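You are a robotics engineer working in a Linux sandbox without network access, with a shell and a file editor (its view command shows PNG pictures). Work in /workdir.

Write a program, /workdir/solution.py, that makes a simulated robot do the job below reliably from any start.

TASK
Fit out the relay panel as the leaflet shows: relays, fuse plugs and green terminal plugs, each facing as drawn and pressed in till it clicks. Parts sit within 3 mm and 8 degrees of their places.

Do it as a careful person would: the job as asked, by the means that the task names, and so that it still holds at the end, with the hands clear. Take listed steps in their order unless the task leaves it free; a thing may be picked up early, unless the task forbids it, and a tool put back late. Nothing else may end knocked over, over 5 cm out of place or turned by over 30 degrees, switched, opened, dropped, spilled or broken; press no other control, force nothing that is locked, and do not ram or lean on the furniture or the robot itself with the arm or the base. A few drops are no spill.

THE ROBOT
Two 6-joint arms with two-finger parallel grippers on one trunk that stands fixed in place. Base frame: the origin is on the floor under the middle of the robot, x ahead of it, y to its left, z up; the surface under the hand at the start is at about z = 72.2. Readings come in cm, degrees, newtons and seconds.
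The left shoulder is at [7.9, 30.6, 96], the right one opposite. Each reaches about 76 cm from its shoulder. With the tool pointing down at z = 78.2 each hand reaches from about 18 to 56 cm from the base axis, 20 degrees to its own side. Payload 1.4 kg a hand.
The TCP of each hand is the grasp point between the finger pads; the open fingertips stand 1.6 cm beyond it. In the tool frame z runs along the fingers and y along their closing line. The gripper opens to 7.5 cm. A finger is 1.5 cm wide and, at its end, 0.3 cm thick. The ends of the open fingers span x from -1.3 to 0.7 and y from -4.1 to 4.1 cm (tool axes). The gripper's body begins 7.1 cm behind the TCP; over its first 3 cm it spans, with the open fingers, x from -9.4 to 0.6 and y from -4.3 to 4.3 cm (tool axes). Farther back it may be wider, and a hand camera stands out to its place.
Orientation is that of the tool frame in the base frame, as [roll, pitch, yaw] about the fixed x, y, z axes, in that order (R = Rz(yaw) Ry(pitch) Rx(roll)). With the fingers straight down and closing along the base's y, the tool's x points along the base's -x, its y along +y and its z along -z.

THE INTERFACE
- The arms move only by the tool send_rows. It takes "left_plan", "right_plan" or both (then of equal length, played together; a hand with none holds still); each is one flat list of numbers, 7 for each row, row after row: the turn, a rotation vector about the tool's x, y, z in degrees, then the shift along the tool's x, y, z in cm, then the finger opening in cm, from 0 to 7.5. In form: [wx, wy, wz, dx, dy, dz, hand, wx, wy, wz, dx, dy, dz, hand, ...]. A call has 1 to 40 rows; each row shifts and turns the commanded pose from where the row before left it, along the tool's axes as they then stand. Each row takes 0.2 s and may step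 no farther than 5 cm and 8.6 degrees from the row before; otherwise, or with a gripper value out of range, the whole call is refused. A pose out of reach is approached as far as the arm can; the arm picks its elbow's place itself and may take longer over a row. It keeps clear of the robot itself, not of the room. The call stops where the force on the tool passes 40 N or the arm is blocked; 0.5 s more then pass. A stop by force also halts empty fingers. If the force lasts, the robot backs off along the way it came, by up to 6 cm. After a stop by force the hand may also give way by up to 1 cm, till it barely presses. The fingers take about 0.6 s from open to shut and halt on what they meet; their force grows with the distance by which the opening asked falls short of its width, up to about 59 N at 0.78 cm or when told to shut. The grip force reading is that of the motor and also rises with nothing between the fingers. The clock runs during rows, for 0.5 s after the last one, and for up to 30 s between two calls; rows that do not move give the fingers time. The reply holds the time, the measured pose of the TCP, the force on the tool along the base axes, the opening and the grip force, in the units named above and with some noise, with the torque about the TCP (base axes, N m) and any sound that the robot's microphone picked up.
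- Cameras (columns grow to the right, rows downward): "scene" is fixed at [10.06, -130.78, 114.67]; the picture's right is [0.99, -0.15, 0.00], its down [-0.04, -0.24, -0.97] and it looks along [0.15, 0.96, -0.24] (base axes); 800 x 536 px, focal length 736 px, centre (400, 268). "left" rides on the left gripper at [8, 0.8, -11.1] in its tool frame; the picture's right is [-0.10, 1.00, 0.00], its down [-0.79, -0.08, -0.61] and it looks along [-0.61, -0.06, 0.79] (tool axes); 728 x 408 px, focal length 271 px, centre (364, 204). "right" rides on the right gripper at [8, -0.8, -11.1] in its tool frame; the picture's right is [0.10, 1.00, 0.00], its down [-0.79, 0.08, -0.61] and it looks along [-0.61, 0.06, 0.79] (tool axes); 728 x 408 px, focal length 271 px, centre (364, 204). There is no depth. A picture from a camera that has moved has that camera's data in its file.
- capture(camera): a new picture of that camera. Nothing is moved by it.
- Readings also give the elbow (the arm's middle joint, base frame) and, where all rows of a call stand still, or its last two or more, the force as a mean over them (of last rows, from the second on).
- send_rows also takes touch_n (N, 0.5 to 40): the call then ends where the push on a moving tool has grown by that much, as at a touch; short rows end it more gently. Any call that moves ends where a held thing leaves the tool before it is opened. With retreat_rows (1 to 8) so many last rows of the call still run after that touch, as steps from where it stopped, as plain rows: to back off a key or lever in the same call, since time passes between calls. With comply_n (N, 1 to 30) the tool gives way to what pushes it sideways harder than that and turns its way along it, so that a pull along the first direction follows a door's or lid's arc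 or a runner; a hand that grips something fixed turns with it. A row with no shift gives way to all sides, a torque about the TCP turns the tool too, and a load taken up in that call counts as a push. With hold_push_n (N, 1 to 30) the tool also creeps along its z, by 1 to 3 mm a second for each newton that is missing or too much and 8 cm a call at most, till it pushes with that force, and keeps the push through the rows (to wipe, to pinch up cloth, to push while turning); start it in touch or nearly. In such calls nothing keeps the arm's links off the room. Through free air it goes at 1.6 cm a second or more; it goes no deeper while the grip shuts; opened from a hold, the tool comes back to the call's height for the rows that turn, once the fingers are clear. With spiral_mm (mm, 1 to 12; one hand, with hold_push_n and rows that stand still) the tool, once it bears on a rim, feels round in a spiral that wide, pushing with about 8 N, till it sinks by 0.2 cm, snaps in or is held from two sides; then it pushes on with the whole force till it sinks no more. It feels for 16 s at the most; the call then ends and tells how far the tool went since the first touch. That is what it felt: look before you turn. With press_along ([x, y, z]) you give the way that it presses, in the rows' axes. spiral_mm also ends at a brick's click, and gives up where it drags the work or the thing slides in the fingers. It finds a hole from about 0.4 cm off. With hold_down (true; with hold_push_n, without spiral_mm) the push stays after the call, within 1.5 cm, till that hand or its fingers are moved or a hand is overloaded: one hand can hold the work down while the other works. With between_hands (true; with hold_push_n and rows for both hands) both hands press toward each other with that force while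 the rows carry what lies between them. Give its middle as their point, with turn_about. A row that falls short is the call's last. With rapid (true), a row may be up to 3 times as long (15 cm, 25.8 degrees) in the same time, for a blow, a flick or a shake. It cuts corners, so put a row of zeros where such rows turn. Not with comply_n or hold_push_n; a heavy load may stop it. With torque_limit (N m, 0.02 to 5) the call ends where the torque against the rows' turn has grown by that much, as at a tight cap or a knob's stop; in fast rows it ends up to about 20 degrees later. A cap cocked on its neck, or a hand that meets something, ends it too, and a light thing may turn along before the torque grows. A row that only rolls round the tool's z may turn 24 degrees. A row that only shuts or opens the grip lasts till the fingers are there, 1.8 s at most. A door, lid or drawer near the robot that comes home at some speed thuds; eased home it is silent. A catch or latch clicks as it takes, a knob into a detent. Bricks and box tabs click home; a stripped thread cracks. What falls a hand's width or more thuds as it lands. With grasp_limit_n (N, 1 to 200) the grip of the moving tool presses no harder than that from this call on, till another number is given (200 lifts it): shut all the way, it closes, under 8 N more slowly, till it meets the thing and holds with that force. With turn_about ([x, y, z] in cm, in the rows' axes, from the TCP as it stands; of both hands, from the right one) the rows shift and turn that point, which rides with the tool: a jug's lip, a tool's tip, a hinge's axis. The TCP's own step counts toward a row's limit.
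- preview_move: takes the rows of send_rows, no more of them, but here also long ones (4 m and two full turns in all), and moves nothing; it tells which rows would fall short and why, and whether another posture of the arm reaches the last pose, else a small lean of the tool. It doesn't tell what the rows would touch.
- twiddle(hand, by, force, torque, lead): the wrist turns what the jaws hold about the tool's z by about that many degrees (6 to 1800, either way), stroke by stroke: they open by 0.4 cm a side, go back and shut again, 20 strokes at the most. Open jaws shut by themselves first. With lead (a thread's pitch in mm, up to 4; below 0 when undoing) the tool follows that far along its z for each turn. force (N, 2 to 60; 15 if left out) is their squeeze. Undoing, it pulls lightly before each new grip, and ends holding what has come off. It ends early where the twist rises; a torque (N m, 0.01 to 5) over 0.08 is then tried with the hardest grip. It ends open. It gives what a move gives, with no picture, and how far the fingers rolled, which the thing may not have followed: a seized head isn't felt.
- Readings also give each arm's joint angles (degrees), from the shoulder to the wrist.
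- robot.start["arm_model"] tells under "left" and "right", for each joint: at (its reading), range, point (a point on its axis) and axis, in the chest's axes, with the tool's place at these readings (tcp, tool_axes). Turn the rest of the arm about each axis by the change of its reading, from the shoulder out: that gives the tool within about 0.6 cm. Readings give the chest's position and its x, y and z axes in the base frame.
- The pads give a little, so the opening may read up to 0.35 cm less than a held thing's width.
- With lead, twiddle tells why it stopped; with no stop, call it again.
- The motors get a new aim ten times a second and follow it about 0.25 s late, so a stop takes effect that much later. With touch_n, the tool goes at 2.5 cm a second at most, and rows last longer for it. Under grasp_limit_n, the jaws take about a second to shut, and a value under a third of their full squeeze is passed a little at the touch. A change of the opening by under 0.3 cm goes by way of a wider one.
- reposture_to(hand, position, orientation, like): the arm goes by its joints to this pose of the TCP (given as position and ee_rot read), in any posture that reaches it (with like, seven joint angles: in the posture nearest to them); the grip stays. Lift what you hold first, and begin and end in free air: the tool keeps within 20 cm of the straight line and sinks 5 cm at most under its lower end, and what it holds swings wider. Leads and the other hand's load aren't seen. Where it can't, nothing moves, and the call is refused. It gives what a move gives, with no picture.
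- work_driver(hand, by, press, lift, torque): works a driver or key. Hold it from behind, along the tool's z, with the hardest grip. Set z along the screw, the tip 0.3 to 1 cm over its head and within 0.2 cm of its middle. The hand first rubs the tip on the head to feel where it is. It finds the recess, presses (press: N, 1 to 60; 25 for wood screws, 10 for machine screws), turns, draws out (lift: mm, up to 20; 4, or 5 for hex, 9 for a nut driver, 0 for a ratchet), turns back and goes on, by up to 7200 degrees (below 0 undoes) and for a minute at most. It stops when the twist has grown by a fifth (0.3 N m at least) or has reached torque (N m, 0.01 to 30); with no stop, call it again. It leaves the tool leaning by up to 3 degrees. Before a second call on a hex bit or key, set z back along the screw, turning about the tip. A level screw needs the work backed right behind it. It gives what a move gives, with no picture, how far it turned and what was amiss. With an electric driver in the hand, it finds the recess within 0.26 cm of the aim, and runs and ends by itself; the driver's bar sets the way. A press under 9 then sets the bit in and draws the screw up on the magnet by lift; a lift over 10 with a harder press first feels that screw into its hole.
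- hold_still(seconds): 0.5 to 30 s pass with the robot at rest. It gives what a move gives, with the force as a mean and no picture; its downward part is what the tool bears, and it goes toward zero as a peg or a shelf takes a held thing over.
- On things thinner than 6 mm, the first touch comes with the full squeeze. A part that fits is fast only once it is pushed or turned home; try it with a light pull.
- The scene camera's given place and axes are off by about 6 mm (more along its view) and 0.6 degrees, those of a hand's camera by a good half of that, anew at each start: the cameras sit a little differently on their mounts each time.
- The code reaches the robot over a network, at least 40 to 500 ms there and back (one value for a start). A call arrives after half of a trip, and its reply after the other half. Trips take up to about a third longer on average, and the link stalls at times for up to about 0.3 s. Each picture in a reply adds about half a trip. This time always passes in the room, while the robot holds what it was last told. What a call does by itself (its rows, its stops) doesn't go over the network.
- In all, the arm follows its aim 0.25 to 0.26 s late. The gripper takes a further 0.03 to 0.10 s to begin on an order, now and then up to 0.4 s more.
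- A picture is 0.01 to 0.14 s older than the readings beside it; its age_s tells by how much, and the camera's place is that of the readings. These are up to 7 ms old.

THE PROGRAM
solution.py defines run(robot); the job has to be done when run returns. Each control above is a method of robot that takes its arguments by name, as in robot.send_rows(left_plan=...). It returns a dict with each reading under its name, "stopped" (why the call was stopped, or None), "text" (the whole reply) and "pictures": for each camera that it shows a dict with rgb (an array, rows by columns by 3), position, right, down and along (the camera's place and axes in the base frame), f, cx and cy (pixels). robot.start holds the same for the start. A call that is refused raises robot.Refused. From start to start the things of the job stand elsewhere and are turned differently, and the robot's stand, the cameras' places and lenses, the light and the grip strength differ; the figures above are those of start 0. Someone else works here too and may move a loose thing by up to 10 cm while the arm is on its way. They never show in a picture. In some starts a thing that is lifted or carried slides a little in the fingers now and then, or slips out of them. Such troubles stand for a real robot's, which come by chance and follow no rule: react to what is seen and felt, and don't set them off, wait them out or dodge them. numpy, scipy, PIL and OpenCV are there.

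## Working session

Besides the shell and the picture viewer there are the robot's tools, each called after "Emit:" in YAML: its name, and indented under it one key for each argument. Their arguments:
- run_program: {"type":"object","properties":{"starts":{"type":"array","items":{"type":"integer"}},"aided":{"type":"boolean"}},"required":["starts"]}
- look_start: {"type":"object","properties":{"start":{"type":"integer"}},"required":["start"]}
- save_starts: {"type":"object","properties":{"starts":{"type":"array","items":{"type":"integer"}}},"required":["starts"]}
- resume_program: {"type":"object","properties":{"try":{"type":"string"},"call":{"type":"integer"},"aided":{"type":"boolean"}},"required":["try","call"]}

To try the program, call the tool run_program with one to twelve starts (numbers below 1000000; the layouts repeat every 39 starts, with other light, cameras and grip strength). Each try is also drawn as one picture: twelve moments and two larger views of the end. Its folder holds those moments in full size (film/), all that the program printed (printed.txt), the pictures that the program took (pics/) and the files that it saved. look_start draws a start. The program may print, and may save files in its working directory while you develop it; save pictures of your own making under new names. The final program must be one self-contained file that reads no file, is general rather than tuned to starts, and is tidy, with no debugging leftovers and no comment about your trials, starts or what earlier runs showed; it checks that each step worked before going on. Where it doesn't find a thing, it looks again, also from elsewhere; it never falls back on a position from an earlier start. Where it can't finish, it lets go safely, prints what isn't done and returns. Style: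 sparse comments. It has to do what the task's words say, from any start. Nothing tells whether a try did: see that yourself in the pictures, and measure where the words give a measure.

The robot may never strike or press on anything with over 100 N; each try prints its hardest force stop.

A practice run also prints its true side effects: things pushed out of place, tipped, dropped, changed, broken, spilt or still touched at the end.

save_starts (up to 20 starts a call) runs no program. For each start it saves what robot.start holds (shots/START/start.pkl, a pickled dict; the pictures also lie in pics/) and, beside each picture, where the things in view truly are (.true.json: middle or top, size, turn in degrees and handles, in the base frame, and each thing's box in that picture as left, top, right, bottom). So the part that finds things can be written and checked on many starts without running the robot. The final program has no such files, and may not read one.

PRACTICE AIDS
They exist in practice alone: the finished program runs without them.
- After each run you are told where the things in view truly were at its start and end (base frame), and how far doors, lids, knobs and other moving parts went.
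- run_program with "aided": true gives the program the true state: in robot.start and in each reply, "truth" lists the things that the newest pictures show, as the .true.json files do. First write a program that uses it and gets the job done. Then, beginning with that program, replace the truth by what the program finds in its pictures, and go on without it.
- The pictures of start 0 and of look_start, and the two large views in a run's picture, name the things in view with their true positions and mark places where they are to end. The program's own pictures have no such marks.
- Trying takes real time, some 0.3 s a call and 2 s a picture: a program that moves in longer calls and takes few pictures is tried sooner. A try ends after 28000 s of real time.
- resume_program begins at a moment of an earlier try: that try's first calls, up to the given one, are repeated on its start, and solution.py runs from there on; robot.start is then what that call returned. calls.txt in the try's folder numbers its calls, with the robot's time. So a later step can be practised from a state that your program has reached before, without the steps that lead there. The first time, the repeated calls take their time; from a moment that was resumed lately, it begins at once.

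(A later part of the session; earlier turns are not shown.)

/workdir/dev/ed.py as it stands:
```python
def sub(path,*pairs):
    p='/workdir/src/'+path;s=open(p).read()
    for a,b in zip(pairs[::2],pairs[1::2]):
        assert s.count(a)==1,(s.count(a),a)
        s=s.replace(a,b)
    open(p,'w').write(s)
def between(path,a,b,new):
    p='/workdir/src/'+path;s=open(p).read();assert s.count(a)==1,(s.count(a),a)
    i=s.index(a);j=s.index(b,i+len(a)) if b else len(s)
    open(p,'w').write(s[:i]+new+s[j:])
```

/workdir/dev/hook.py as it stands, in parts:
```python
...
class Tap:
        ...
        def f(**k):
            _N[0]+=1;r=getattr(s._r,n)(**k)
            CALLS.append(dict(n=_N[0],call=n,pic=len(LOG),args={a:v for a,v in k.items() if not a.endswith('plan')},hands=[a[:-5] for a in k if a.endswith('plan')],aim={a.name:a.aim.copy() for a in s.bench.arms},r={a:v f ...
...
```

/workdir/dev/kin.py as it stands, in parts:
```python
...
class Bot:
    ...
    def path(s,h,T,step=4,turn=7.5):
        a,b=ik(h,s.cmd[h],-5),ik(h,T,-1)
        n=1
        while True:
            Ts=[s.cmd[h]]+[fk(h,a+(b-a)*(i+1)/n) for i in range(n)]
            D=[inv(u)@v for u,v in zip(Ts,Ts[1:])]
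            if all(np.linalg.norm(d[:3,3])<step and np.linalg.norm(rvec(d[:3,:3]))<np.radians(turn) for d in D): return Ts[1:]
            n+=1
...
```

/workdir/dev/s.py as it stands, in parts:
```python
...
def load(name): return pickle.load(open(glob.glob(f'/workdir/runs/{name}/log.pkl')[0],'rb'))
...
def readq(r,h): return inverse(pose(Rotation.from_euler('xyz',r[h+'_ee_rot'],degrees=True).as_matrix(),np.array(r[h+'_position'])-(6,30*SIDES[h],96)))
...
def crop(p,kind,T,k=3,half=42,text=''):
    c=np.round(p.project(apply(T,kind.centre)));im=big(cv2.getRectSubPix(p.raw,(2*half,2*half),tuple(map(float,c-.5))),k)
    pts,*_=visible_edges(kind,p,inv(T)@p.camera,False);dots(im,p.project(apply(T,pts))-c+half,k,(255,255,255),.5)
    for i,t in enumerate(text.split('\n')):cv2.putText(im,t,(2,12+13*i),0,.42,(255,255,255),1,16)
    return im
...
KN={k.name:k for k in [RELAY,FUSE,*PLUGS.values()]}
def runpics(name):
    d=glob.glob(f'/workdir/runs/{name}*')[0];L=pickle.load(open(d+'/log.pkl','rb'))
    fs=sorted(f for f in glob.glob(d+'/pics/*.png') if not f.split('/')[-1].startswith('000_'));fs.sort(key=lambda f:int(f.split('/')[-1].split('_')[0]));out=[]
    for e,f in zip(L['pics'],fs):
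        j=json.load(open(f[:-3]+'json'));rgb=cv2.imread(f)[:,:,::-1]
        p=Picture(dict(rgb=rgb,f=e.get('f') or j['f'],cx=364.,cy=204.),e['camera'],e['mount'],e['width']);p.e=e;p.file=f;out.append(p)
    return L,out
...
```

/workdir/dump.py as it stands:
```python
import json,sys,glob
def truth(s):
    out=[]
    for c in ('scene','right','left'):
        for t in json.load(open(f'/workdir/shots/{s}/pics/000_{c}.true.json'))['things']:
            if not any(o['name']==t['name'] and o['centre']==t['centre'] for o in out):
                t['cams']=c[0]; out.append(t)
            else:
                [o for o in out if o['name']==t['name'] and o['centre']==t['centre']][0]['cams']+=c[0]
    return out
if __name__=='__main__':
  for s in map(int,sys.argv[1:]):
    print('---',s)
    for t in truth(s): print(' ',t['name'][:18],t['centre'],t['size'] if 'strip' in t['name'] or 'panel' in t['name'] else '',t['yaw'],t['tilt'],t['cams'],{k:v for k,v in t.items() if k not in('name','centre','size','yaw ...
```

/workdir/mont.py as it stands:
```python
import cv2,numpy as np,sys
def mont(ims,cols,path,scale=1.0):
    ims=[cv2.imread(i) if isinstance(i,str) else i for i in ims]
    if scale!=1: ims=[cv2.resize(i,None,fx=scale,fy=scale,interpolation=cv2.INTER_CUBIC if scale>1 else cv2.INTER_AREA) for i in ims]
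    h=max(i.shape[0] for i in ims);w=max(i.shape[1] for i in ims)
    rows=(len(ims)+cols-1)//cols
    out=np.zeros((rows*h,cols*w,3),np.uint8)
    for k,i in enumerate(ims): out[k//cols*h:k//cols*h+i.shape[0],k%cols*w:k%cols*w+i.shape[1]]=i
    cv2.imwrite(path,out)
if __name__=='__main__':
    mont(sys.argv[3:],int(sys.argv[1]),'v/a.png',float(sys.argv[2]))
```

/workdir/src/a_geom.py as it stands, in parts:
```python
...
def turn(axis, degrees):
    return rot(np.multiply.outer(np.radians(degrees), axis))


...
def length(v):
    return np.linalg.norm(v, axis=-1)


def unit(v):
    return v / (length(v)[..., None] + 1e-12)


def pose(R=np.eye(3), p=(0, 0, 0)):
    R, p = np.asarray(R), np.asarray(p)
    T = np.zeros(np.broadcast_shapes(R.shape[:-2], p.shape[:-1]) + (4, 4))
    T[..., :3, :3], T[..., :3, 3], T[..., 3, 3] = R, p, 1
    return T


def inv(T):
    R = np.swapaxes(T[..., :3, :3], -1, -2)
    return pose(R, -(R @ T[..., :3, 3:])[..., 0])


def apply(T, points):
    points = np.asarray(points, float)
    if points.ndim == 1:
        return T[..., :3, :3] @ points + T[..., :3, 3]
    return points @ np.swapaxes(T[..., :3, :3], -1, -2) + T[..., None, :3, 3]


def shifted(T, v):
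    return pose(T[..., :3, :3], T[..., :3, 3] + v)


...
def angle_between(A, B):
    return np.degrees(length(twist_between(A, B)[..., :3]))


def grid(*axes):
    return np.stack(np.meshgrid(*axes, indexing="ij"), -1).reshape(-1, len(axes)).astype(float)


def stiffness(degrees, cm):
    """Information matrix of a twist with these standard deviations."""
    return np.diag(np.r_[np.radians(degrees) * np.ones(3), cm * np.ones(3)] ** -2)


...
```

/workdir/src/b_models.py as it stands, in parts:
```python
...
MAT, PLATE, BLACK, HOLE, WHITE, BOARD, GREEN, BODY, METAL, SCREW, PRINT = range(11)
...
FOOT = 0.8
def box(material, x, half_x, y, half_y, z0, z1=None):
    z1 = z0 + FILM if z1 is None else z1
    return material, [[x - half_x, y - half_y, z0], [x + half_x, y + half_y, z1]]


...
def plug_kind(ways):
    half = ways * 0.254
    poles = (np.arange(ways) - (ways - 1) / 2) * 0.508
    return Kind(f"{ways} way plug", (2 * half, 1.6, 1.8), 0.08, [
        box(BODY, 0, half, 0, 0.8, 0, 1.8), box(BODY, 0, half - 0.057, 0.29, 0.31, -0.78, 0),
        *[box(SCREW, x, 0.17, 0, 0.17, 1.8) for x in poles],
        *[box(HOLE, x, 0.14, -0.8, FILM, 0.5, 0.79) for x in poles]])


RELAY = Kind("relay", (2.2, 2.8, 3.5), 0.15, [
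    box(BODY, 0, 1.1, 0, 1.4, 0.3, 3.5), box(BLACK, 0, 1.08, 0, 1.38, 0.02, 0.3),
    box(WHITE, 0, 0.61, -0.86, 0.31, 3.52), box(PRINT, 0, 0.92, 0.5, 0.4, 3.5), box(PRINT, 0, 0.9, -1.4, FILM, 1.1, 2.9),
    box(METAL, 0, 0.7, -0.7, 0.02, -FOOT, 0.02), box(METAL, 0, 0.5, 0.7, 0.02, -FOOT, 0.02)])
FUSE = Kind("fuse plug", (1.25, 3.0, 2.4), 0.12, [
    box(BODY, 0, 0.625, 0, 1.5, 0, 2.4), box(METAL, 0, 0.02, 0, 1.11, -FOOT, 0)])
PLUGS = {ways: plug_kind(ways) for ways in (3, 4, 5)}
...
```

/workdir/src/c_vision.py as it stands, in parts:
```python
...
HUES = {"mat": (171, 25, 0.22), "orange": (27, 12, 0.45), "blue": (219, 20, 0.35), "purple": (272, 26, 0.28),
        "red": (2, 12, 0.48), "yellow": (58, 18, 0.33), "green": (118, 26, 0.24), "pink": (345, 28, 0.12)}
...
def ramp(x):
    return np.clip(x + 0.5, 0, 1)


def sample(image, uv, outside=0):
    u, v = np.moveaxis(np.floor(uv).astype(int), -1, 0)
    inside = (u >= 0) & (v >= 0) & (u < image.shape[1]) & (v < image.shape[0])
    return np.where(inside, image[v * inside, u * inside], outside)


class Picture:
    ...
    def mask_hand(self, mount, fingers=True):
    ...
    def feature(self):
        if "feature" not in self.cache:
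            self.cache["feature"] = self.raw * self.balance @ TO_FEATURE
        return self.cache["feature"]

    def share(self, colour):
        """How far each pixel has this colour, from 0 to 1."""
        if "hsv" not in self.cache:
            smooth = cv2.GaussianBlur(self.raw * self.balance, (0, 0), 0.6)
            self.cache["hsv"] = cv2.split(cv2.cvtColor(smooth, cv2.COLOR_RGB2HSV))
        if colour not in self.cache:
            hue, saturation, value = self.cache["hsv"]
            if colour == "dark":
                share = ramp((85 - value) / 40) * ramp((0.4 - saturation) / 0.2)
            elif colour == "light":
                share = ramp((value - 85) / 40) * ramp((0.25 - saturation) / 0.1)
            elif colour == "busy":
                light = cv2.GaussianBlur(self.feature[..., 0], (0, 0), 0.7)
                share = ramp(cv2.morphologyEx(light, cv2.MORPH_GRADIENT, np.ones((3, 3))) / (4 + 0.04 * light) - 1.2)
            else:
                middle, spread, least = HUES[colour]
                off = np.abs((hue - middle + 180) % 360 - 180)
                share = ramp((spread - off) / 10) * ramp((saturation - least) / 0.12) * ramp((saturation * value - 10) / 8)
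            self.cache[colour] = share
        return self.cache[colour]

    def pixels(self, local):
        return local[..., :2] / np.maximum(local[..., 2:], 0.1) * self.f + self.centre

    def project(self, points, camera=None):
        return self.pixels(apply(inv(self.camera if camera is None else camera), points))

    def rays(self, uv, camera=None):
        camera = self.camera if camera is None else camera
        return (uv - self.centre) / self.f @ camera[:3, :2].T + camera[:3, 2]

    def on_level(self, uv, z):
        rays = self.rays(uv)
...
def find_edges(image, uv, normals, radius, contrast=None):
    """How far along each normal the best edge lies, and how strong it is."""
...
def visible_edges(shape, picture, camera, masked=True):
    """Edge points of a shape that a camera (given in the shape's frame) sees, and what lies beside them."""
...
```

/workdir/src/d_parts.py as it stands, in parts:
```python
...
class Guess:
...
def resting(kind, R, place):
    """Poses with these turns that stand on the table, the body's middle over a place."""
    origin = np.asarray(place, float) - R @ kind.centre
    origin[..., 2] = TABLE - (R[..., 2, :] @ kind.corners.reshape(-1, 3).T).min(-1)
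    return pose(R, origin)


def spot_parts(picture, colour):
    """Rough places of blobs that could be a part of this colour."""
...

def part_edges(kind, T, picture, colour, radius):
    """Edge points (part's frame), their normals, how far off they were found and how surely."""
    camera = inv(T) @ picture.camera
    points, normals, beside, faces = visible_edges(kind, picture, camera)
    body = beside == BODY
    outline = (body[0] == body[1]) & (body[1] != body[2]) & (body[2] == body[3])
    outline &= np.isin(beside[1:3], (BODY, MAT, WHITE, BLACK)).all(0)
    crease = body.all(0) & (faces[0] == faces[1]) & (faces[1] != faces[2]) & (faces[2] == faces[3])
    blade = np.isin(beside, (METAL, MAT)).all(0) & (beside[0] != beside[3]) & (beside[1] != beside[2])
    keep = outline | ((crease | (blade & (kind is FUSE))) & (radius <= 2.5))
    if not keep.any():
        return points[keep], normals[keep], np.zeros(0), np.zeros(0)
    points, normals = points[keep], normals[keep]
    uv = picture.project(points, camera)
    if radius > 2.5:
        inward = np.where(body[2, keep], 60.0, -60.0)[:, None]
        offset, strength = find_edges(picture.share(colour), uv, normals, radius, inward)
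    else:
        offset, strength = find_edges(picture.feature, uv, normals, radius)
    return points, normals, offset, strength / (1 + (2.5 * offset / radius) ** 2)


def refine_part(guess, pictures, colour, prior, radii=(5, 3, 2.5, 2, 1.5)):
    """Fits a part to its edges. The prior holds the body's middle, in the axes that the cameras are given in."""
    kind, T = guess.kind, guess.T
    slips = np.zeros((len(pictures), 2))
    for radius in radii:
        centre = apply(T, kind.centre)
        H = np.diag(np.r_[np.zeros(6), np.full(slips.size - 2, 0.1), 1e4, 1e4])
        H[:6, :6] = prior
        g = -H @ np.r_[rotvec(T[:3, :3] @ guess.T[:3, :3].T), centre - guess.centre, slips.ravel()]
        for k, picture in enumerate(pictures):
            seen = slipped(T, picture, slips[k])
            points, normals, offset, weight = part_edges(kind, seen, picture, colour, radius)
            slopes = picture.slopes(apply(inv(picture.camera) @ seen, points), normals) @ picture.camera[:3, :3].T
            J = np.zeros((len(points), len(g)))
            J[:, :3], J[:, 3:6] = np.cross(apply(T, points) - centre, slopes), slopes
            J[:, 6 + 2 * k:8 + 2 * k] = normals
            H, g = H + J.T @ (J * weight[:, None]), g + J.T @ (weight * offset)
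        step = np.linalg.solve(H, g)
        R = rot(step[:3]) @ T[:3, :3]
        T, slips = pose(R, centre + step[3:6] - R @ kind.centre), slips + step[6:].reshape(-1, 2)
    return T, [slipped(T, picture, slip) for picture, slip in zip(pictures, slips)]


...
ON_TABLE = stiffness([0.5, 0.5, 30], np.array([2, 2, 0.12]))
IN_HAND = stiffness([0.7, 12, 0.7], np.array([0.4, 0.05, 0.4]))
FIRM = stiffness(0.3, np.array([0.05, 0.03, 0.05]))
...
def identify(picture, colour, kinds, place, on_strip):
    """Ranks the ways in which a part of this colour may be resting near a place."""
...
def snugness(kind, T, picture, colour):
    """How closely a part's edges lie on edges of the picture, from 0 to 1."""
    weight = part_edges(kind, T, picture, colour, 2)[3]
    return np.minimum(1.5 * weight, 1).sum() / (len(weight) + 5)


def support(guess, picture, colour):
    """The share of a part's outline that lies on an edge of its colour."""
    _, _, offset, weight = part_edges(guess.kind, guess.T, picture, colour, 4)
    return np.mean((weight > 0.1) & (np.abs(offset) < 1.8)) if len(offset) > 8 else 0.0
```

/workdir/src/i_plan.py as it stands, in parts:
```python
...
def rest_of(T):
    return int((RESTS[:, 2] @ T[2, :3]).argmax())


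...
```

View /workdir/v/a.png

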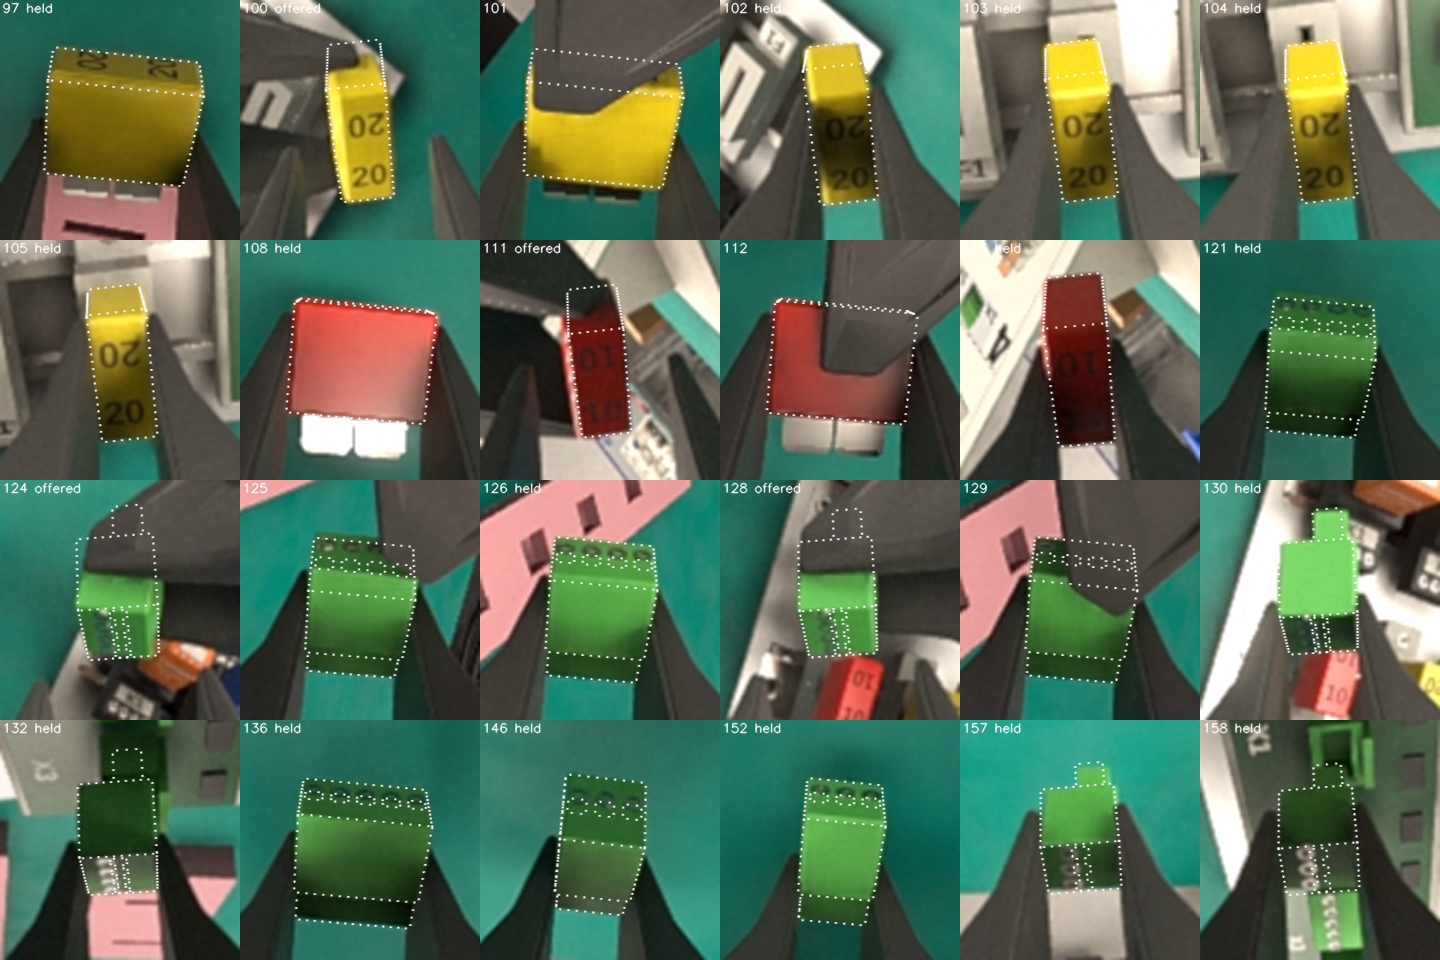

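```bash
cd /workdir && python3 - <<'E'
import sys;sys.path[:0]=['/workdir/dev']
from s import *
S={}
for s_ in range(39):
    for t in truth(s_):
        if t['name'].endswith(('relay','plug')) or 'strip' in t['name']:S.setdefault(t['name'],{}).setdefault(tuple(t['size']),[]).append(s_)
for k,v in S.items():print(k,{a:len(b) for a,b in v.items()})
L=load('017*')
for c in L['calls']:
    for k,v in c['r'].items():
        if 'out of reach' in k:
            h=c['hands'][0];print(c['n'],h,v[:230],c['r'][h+'_position'],c['r'][h+'_ee_rot'],np.degrees(readq(c['r'],h)).round())
E
grep -l -i "preview" runs/*/calls.txt; grep -h -i -m3 "would" runs/00*/printed.txt | cut -c1-400 | head; cat dev/e1.py | head -20
```

```text
orange relay {(2.2, 2.8, 4.4): 77}
blue relay {(2.2, 2.8, 4.4): 78}
purple relay {(2.2, 2.8, 4.4): 39}
red fuse plug {(1.3, 3.0, 3.2): 39}
yellow fuse plug {(1.3, 3.0, 3.2): 39}
three way terminal plug {(1.5, 1.6, 2.6): 39}
five way terminal plug {(2.5, 1.6, 2.6): 39}
four way terminal plug {(2.0, 1.6, 2.6): 39}
fuse strip {(10.0, 5.2, 1.4): 33}
plug strip {(17.4, 5.2, 1.4): 39}
relay strip {(26.0, 5.2, 1.4): 37}
banana plug {(5.2, 1.0, 0.9): 5}
215 left row 35 (row 35: the arm would meet the robot's body; short by 2.6 cm and 0.0 degrees) [26.46, 32.97, 82.17] [176.6, -10.9, -47.5] [  29.   -4.   61.   34.  -11. -103.]
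241 right row 3 (row 3: the arm would meet the robot's body; short by 0.5 cm and 0.0 degrees) [23.06, 10.91, 75.87] [176.8, 3.6, -134.1] [ 65.  56. -16.  46.   2.  19.]
252 right row 3 (row 3: the arm would meet the robot's body; short by 0.5 cm and 0.0 degrees) [23.16, 10.85, 75.69] [176.5, 2.9, -135.5] [ 64.  56. -17.  47.   2.  20.]
263 right row 3 (row 3: the arm would meet the robot's body; short by 0.6 cm and 0.0 degrees) [23.05, 11.18, 76.01] [176.7, 3.3, -135.8] [ 65.  56. -18.  47.   2.  21.]
274 right row 3 (row 3: the arm would meet the robot's body; short by 0.4 cm and 0.0 degrees) [23.2, 10.88, 76.18] [176.8, -3.1, 135.8] [ 61.  45.   4.  37.   2. 105.]
309 right row 3 (row 3: the arm would meet the robot's body; short by 0.9 cm and 0.0 degrees) [23.07, 11.0, 76.08] [176.5, 3.2, -135.7] [ 65.  56. -17.  47.   2.  20.]
320 right row 3 (row 3: the arm would meet the robot's body; short by 0.5 cm and 0.0 degrees) [23.24, 11.25, 75.98] [176.7, 3.8, -135.7] [ 65.  56. -18.  47.   2.  20.]
331 right row 3 (row 3: the arm would meet the robot's body; short by 0.7 cm and 0.0 degrees) [23.04, 11.0, 75.96] [176.6, 3.1, -135.8] [ 65.  56. -17.  47.   2.  20.]
runs/003_start0/calls.txt
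runs/007_start9/calls.txt
runs/008_start4/calls.txt
runs/008_start9/calls.txt
runs/015_start0/calls.txt
{'stopped': None, 'text': 'right hand would fall short: row 1 (row 1: joint 4 at its end (1 is at the shoulder); short by 22.8 cm and 0.0 degrees; no clear posture reaches the last pose from here)', 'right hand would fall short': 'row 1 (row 1: joint 4 at its end (1 is at the shoulder); short by 22.8 cm and 0.0 degrees; no clear posture reaches the last pose from here)', 'truth': [{'name': 'relay 
76 8 left hand would fall short: row 22, 23, 24, 25, 26, 27 (row 22: the arm would meet the robot's body; short by 1.0 cm and 0.0 degre
80 7 left hand would fall short: row 21, 22, 23, 24, 25, 26 (row 21: the arm would meet the robot's body; short by 1.0 cm and 0.0 degre
84 7 left hand would fall short: row 21, 22, 23, 24, 25, 26 (row 21: the arm would meet the robot's body; short by 1.0 cm and 0.0 degre
76 8 left hand would fall short: row 22, 23, 24, 25, 26, 27 (row 22: the arm would meet the robot's body; short by 1.0 cm and 0.0 degre
80 7 left hand would fall short: row 21, 22, 23, 24, 25, 26 (row 21: the arm would meet the robot's body; short by 1.0 cm and 0.0 degre
84 7 left hand would fall short: row 21, 22, 23, 24, 25, 26 (row 21: the arm would meet the robot's body; short by 1.0 cm and 0.0 degre
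def run(robot):
    b=Bot(robot)
    tr={t['name']:t for t in robot.start['truth']}
    c=np.array(tr['relay panel']['centre'])
    def view(h,tgt,dist,yaw,pitch,tag,px=(0,-70),zmin=79.5,roll=0):
        T=lookat(h,tgt,dist,yaw,pitch,roll,px=px)
        if T[2,3]<zmin: T[2,3]=zmin
        if ik(h,T,2) is None: print('skip',h,tag,yaw,pitch);return
        U=T.copy();U[2,3]+=4
        V=b.cmd[h].copy();V[2,3]+=4
        if b.cmd[h][2,3]<82 and ik(h,V) is not None: b.go(h,V,still=0)
        if T[2,3]<82 and ik(h,U) is not None: b.go(h,U,still=0)
        b.go(h,T,still=2);b.snap(h,tag)
    a=np.radians(tr['relay panel']['yaw']);ex=np.array([np.cos(a),np.sin(a),0]);ey=np.cross(Z,ex)
    home={h:b.cmd[h].copy() for h in SIDE}
    for yaw,pitch in((13,20),(13,0),(13,-25),(-30,10),(-70,0),(60,10),(100,10),(100,-20),(135,0)):
        view('right',c,24,yaw,pitch,'panel')
    for u,v in((8,-4),(2,-4),(-7,-4),(-6,4),(0,4),(7,4)):
        for yaw,pitch in((13,15),(13,-25),(100,0),(-60,-15)):
            view('right',c+u*ex+v*ey,16,yaw,pitch,'close',px=(0,-100))
```

View /workdir/shots/5/pics/000_scene.png

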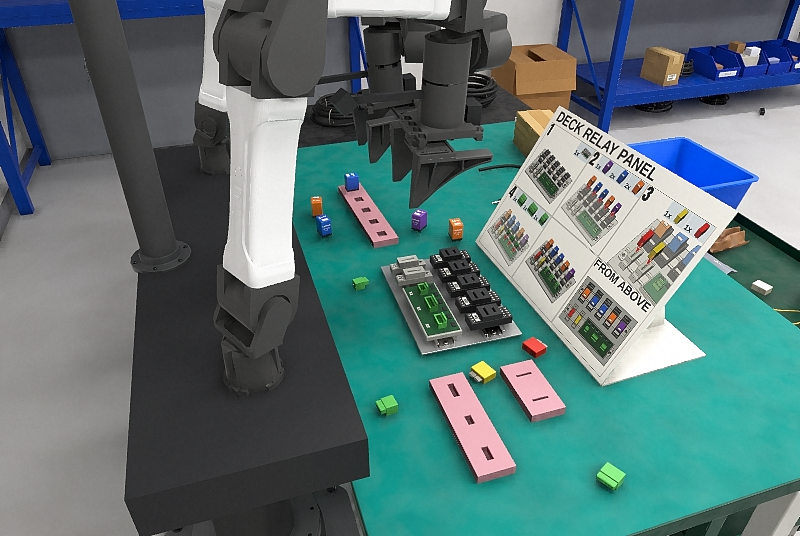

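```bash
cd /workdir && export OPENBLAS_NUM_THREADS=1 && cat > /tmp/t.py <<'E'
import sys;sys.path[:0]=['/workdir/dev']
from s import *
L,P=runpics('017');ims=[]
def face(p,k,T,o,u,v,txt):
    n=np.cross(u,v);e=apply(inv(T),p.camera[:3,3])-o
    if unit(e)@n<.5:return
    g=np.linspace(-1.6,1.6,192);pts=o+g[None,:,None]*u-g[:,None,None]*v
    uv=(p.project(apply(T,pts))-.5).astype(np.float32);im=cv2.remap(np.ascontiguousarray(p.raw[:,:,::-1]),uv,None,cv2.INTER_CUBIC)
    im=np.clip(im*(170/np.percentile(im[60:130,60:130],95)),0,255).astype(np.uint8)
    for a in(-1,-.5,0,.5,1):
        for b in(-.8,-.4,0,.4,.8):cv2.circle(im,(int(96+a*60),int(96-b*60)),1,(0,0,255),-1)
    cv2.putText(im,txt,(2,12),0,.45,(255,255,255),1,16);return im
A=[];B=[]
for i,p in enumerate(P):
    if p.e.get('colour')=='green':
        k=KN[p.e['fit'][0]];T=p.e['fit'][1]
        A.append(face(p,k,T,1.8*Z,X,Y,f'{i} top'));B.append(face(p,k,T,np.array([0,-.8,.9]),X,Z,f'{i} front'));B.append(face(p,k,T,np.array([0,0,0.]),-X,Y,f'{i} under'))
A=[a for a in A if a is not None];B=[a for a in B if a is not None];print(len(A),len(B))
mont(A[:21]+B[:7],7,'/workdir/v/a.png')
E
python3 /tmp/t.py
```

```text
21 0
```

View /workdir/v/a.png

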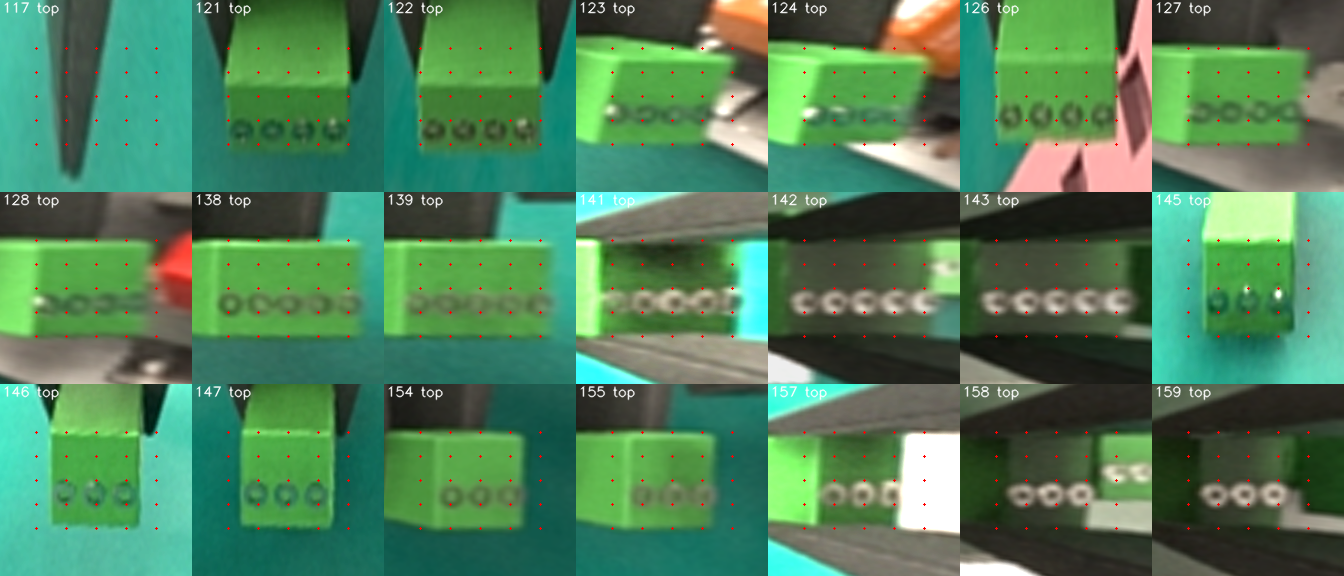

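```bash
cd /workdir && export OPENBLAS_NUM_THREADS=1 && cat > /tmp/e.py <<'E'
import sys;sys.path[:0]=['/workdir/dev']
from ed import *
sub('b_models.py','box(SCREW, x, 0.17, 0, 0.17, 1.8)','box(SCREW, x, 0.17, -0.22, 0.17, 1.84)',
 '(1.25, 3.0, 2.4), 0.12','(1.3, 3.0, 2.4), 0.12','0, 0.625, 0, 1.5','0, 0.65, 0, 1.5')
between('c_vision.py','    def share(self, colour):','    def pixels(','''    def share(self, colour):
        """How far each pixel has this colour, from 0 to 1."""
        if "hsv" not in self.cache:
            smooth = cv2.GaussianBlur(self.raw * self.balance, (0, 0), 0.6)
            self.cache["hsv"] = cv2.split(cv2.cvtColor(smooth, cv2.COLOR_RGB2HSV))
        if colour not in self.cache:
            self.cache[colour] = self.classify(colour, *self.cache["hsv"])
        return self.cache[colour]

    def classify(self, colour, hue, saturation, value):
        def tone(middle, spread, least):
            off = np.abs((hue - middle + 180) % 360 - 180)
            return ramp((spread - off) / 10) * ramp((saturation - least) / 0.12) * ramp((saturation * value - 10) / 8)

        def around(share):
            return cv2.dilate(cv2.erode(share, np.ones((7, 7))), np.ones((71, 71)))

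        if colour == "dark":
            return ramp((85 - value) / 40) * ramp((0.4 - saturation) / 0.2)
        if colour == "light":
            return ramp((value - 85) / 40) * ramp((0.25 - saturation) / 0.1) * (1 - self.share("pink"))
        if colour == "busy":
            light = cv2.GaussianBlur(self.feature[..., 0], (0, 0), 0.7)
            return ramp(cv2.morphologyEx(light, cv2.MORPH_GRADIENT, np.ones((3, 3))) / (4 + 0.04 * light) - 1.2)
        if colour == "tinted":  # the sides of a blue relay mirror a pink strip
            return tone(262, 36, 0.22) * ramp((0.64 - saturation) / 0.1) * around(self.share("pink")) * around(tone(*HUES["blue"]))
        share = tone(*HUES[colour])
        if colour in ("blue", "purple"):
            share = np.clip(share + self.share("tinted") * (1 if colour == "blue" else -1), 0, 1)
        return share

''')
E
python3 /tmp/e.py; cat > /tmp/t.py <<'E'
import sys;sys.path[:0]=['/workdir/dev']
from s import *
L,P=runpics('017');ims=[];D={}
for i in (42,43,44,45,57,58,59):
    p=P[i];pl=min(spot_parts(p,'blue'),key=lambda x:length(x-p.e['fit'][1][:3,3]));g=identify(p,'blue',[RELAY],pl,True)
    print(i,[(rest_of(x.T),round(x.cost,2)) for x in g[:3]],round(snugness(RELAY,g[0].T,p,'blue'),2),len(spot_parts(p,'purple')))
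for i,p in enumerate(P):
    if p.e.get('tag') in('examine','review'):
        k=KN[p.e['fit'][0]];T=p.e['fit'][1];c=p.e['colour']
        if snugness(k,T,p,c)<.5:continue
        T=resting(k,T[:3,:3],apply(T,k.centre));g=Guess(k,T)
        F=refine_part(g,[p],c,stiffness([.5,.5,30],2.),(5,3,2,1.5,1.5,1.5))[0]
        D.setdefault(c,[]).append(round(float((apply(F,k.centre)-g.centre)[2]),2));p.cache.clear()
for c in D:print(c,np.median(D[c]),D[c])
E
python3 /tmp/t.py
```

```text
42 [(0, np.float64(0.02)), (4, np.float64(3.74)), (0, np.float64(4.01))] 0.87 0
43 [(0, np.float64(-0.34)), (4, np.float64(3.91)), (4, np.float64(3.99))] 0.89 0
44 [(0, np.float64(0.46)), (0, np.float64(4.74)), (4, np.float64(4.75))] 0.77 0
45 [(0, np.float64(0.86)), (0, np.float64(4.42)), (4, np.float64(4.64))] 0.76 0
57 [(0, np.float64(0.02)), (4, np.float64(3.61)), (0, np.float64(3.89))] 0.85 0
58 [(0, np.float64(-0.61)), (4, np.float64(4.02)), (0, np.float64(4.07))] 0.83 0
59 [(0, np.float64(-0.07)), (4, np.float64(4.42)), (0, np.float64(4.54))] 0.92 0
orange -0.035 [-0.07, -0.64, -0.0, 0.1, -0.08, 0.04, -0.13, 0.09]
blue -0.27 [-0.35, -0.28, 0.38, 0.19, -0.47, -0.02, -0.42, 0.01, -0.46, -0.03, -0.43, -0.12, -0.47, -0.01, -0.46, 0.01, -0.53, -0.04, -0.49, -0.26]
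purple -0.11499999999999999 [-0.08, -0.15]
yellow -0.05 [-0.13, 0.03]
red 0.22000000000000003 [0.17, 0.27]
green 0.12 [0.23, 0.04, -0.12, -0.02, 0.32, 0.27, 0.45, 0.25, 0.12, 0.1, -0.09, 0.06, 0.12]
```

```bash
cd /workdir && export OPENBLAS_NUM_THREADS=1 && cat > /tmp/e.py <<'E'
import sys;sys.path[:0]=['/workdir/dev']
from ed import *
sub('c_vision.py','''    return np.where(inside, image[v * inside, u * inside], outside)''','''    values = image[v * inside, u * inside]
    return np.where(inside[..., None] if image.ndim == 3 else inside, values, outside)''')
between('d_parts.py','def part_edges(','def refine_part(','''def plain_edges(kind, picture, camera):
    """Edge points (part's frame), their normals, and on which side of an outline the body lies (0 for other edges)."""
    points, normals, beside, faces = visible_edges(kind, picture, camera)
    body = beside == BODY
    outline = (body[0] == body[1]) & (body[1] != body[2]) & (body[2] == body[3])
    outline &= np.isin(beside[1:3], (BODY, MAT, WHITE, BLACK)).all(0)
    crease = body.all(0) & (faces[0] == faces[1]) & (faces[1] != faces[2]) & (faces[2] == faces[3])
    blade = np.isin(beside, (METAL, MAT)).all(0) & (beside[0] != beside[3]) & (beside[1] != beside[2])
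    keep = outline | crease | (blade & (kind is FUSE))
    return points[keep], normals[keep], (outline * np.where(body[2], 1, -1))[keep]


def part_edges(kind, T, picture, colour, radius):
    """Edge points (part's frame), their normals, how far off they were found and how surely."""
    camera = inv(T) @ picture.camera
    points, normals, inward = plain_edges(kind, picture, camera)
    keep = (inward != 0) | (radius <= 2.5)
    points, normals = points[keep], normals[keep]
    if not keep.any():
        return points, normals, np.zeros(0), np.zeros(0)
    uv = picture.project(points, camera)
    if radius > 2.5:
        offset, strength = find_edges(picture.share(colour), uv, normals, radius, 60.0 * inward[keep, None])
    else:
        offset, strength = find_edges(picture.feature, uv, normals, radius)
    return points, normals, offset, strength / (1 + (2.5 * offset / radius) ** 2)


def edge_strength(picture, uv, normals):
    a, b = sample(picture.feature, uv + 1.2 * normals), sample(picture.feature, uv - 1.2 * normals)
    return np.tanh(length(a - b) / (10 + 0.08 * (a[..., 0] + b[..., 0])))


def agreement(kind, T, picture, colour, shifts=np.zeros((1, 3))):
    """For each shift of a part: how well its edges meet the picture's, and its outline that of its colour."""
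    points, normals, inward = plain_edges(kind, picture, inv(T) @ picture.camera)
    uv, share = picture.project(apply(T, points) + shifts[:, None]), picture.share(colour)
    bounded = (sample(share, uv + 2 * normals) - sample(share, uv - 2 * normals)) @ inward
    return edge_strength(picture, uv, normals).sum(1) / (len(points) + 5), bounded / (np.abs(inward).sum() + 5)


''')
between('d_parts.py','def support(','','''def fit_in_hand(guess, picture, colour, doubt):
    """Finds a part that may have slid or swung between the pads; all is given in the tool's frame."""
    kind, sight = guess.kind, unit((guess.centre - picture.camera[:3, 3]) * (1, 0, 1))
    shifts = grid(np.linspace(-1.1, 1.1, 37), np.linspace(-1.25, 1.25, 11)) @ (np.cross(Y, sight), sight)

    def merit(T):
        change = length(apply(T, kind.centre) - guess.centre) + angle_between(T, guess.T) / 20
        bounded = agreement(kind, T, picture, colour)[1][0]
        return snugness(kind, T, picture, colour) + 0.5 * bounded - 0.14 * change ** 0.5 / doubt

    starts = []
    for R in turn(Y, np.arange(-32, 33, 4)):
        T = pose(R, guess.centre - R @ guess.centre) @ guess.T
        edges, bounded = agreement(kind, T, picture, colour, shifts)
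        scores = edges + 0.5 * bounded
        starts.append(Guess(kind, shifted(T, shifts[scores.argmax()]), -scores.max()))
    fits = [refine_part(start, [picture], colour, IN_HAND, (2.5, 2, 1.5, 1.5))[0]
            for start in [guess] + sorted(starts, key=lambda start: start.cost)[:4]]
    return max(fits + [refine_part(guess, [picture], colour, FIRM, (2.5, 2, 1.5))[0]], key=merit)
''')
sub('d_parts.py','IN_HAND = stiffness([0.7, 12, 0.7], np.array([0.4, 0.05, 0.4]))','IN_HAND = stiffness([0.7, 5, 0.7], np.array([0.3, 0.05, 0.3]))')
E
python3 /tmp/e.py; cat > dev/held.py <<'E'
import sys;sys.path[:0]=['/workdir/dev']
from s import *
np.set_printoptions(precision=2,suppress=True,formatter={'float':lambda x:f'{x:5.2f}'})
L,P=runpics(sys.argv[1]);rng=np.random.default_rng(0);ims=[];last=None
for i,p in enumerate(P):
    if p.e.get('tag')!='held':continue
    k=KN[p.e['fit'][0]];c=p.e['colour'];tool=p.camera@inv(p.e['mount']);T0=inv(tool)@p.e['fit'][1];p.camera=p.e['mount'];p.mask_hand(p.camera,False);o=[];t=time.time()
    for j in range(3):
        R=turn(Y,rng.normal()*8*(j>0));cc=apply(T0,k.centre);g=Guess(k,shifted(pose(R,cc-R@cc)@T0,rng.normal(size=3)*(.3,0,.3)*(j>0)))
        T=fit_in_hand(g,p,c,2);f=apply(T,-FOOT*Z);o.append([f[0],f[2],np.degrees(np.arctan2(T[0,2],-T[2,2]))])
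        if j==0:ims.append(crop(p,k,T,2.5,48,str(i)));sn=snugness(k,T,p,c)
    o=np.array(o);print('' if last==(c,p.e['h'],k) else '--\n',i,c[:3],o[0],'spread',np.ptp(o,axis=0) if (np.ptp(o,axis=0)>(.12,.15,2)).any() else '',round(sn,2));last=(c,p.e['h'],k);p.cache.clear()
print(round((time.time()-t)/3,2))
mont(ims[-24:],6,'/workdir/v/a.png')
E
python3 dev/held.py 017
```

```text
--
 26 ora [ 0.86  3.54 -22.06] spread [ 0.39  0.19  8.95] 0.66
 27 ora [ 0.82  3.61 -21.31] spread  0.73
 28 ora [ 0.81  3.61 -21.29] spread  0.67
--
 33 blu [ 0.75  3.32 -10.05] spread  0.59
 34 blu [ 1.18  3.01 -19.31] spread  0.62
 35 blu [ 1.28  3.10 -21.64] spread  0.58
 36 blu [ 1.95  1.46 -52.02] spread [ 1.62  0.72  2.13] 0.58
--
 39 pur [-0.07  3.50  0.91] spread  0.89
 40 pur [-0.03  3.46  0.05] spread  0.85
 41 pur [ 0.00  3.45 -0.15] spread  0.85
--
 48 ora [ 0.18  3.51  0.30] spread  0.91
 49 ora [ 0.08  3.54  2.91] spread  0.73
--
 52 ora [-0.12  3.41 -1.90] spread  0.84
 53 ora [-0.13  3.43 -1.94] spread  0.83
 54 ora [-0.13  3.44 -1.98] spread  0.83
 55 ora [-0.13  3.45 -2.15] spread  0.81
 56 ora [-0.14  3.43 -1.67] spread  0.81
--
 62 blu [-0.10  3.40 -1.43] spread  0.83
 63 blu [-0.16  3.40 -0.05] spread  0.71
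--
 92 blu [ 0.43  3.34 -1.54] spread  0.8
 93 blu [ 0.46  3.33 -1.91] spread  0.8
 94 blu [ 0.48  3.30 -1.92] spread  0.81
--
 97 yel [-1.18  1.33 93.20] spread  0.86
 98 yel [-1.16  1.60 84.53] spread [ 0.00  0.28  7.84] 0.88
--
 102 yel [-0.80  4.43 -0.90] spread  0.82
 103 yel [-0.89  4.42  2.39] spread  0.78
 104 yel [-0.96  4.38  3.94] spread  0.81
 105 yel [-1.44  4.17 13.15] spread  0.78
--
 108 red [-2.21  0.65 115.83] spread  0.81
 109 red [-2.20  0.62 115.84] spread  0.88
--
 113 red [-0.01  3.76  1.17] spread [ 0.02  0.20  3.41] 0.73
 114 red [-0.00  3.73  0.99] spread  0.78
 115 red [ 0.00  3.72  0.88] spread  0.77
--
 121 gre [-1.13  0.89 90.53] spread  0.69
 122 gre [-1.14  0.90 90.66] spread  0.87
 126 gre [-1.13  0.88 90.64] spread  0.9
--
 130 gre [ 1.09  3.63 -32.34] spread  0.77
 131 gre [ 1.13  3.56 -32.18] spread  0.81
 132 gre [ 1.12  3.56 -32.58] spread  0.7
--
 136 gre [-0.87  1.08 89.16] spread  0.72
 137 gre [-0.85  1.00 90.47] spread  0.86
--
 141 gre [ 0.49  3.20 -22.90] spread  0.74
 142 gre [ 0.62  2.97 -22.29] spread  0.78
 143 gre [ 0.61  2.98 -22.21] spread  0.7
--
 146 gre [-0.36  1.09 69.03] spread  0.86
 147 gre [-0.20  0.90 66.38] spread  0.87
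 152 gre [-0.45  1.19 89.33] spread  0.86
 153 gre [-0.47  1.30 85.79] spread [ 0.05  0.08  4.15] 0.9
--
 157 gre [-0.06  3.50 -11.48] spread  0.71
 158 gre [ 0.15  3.05 -10.31] spread  0.39
 159 gre [ 0.09  3.14 -9.96] spread [ 0.05  0.31  4.03] 0.37
0.14
```

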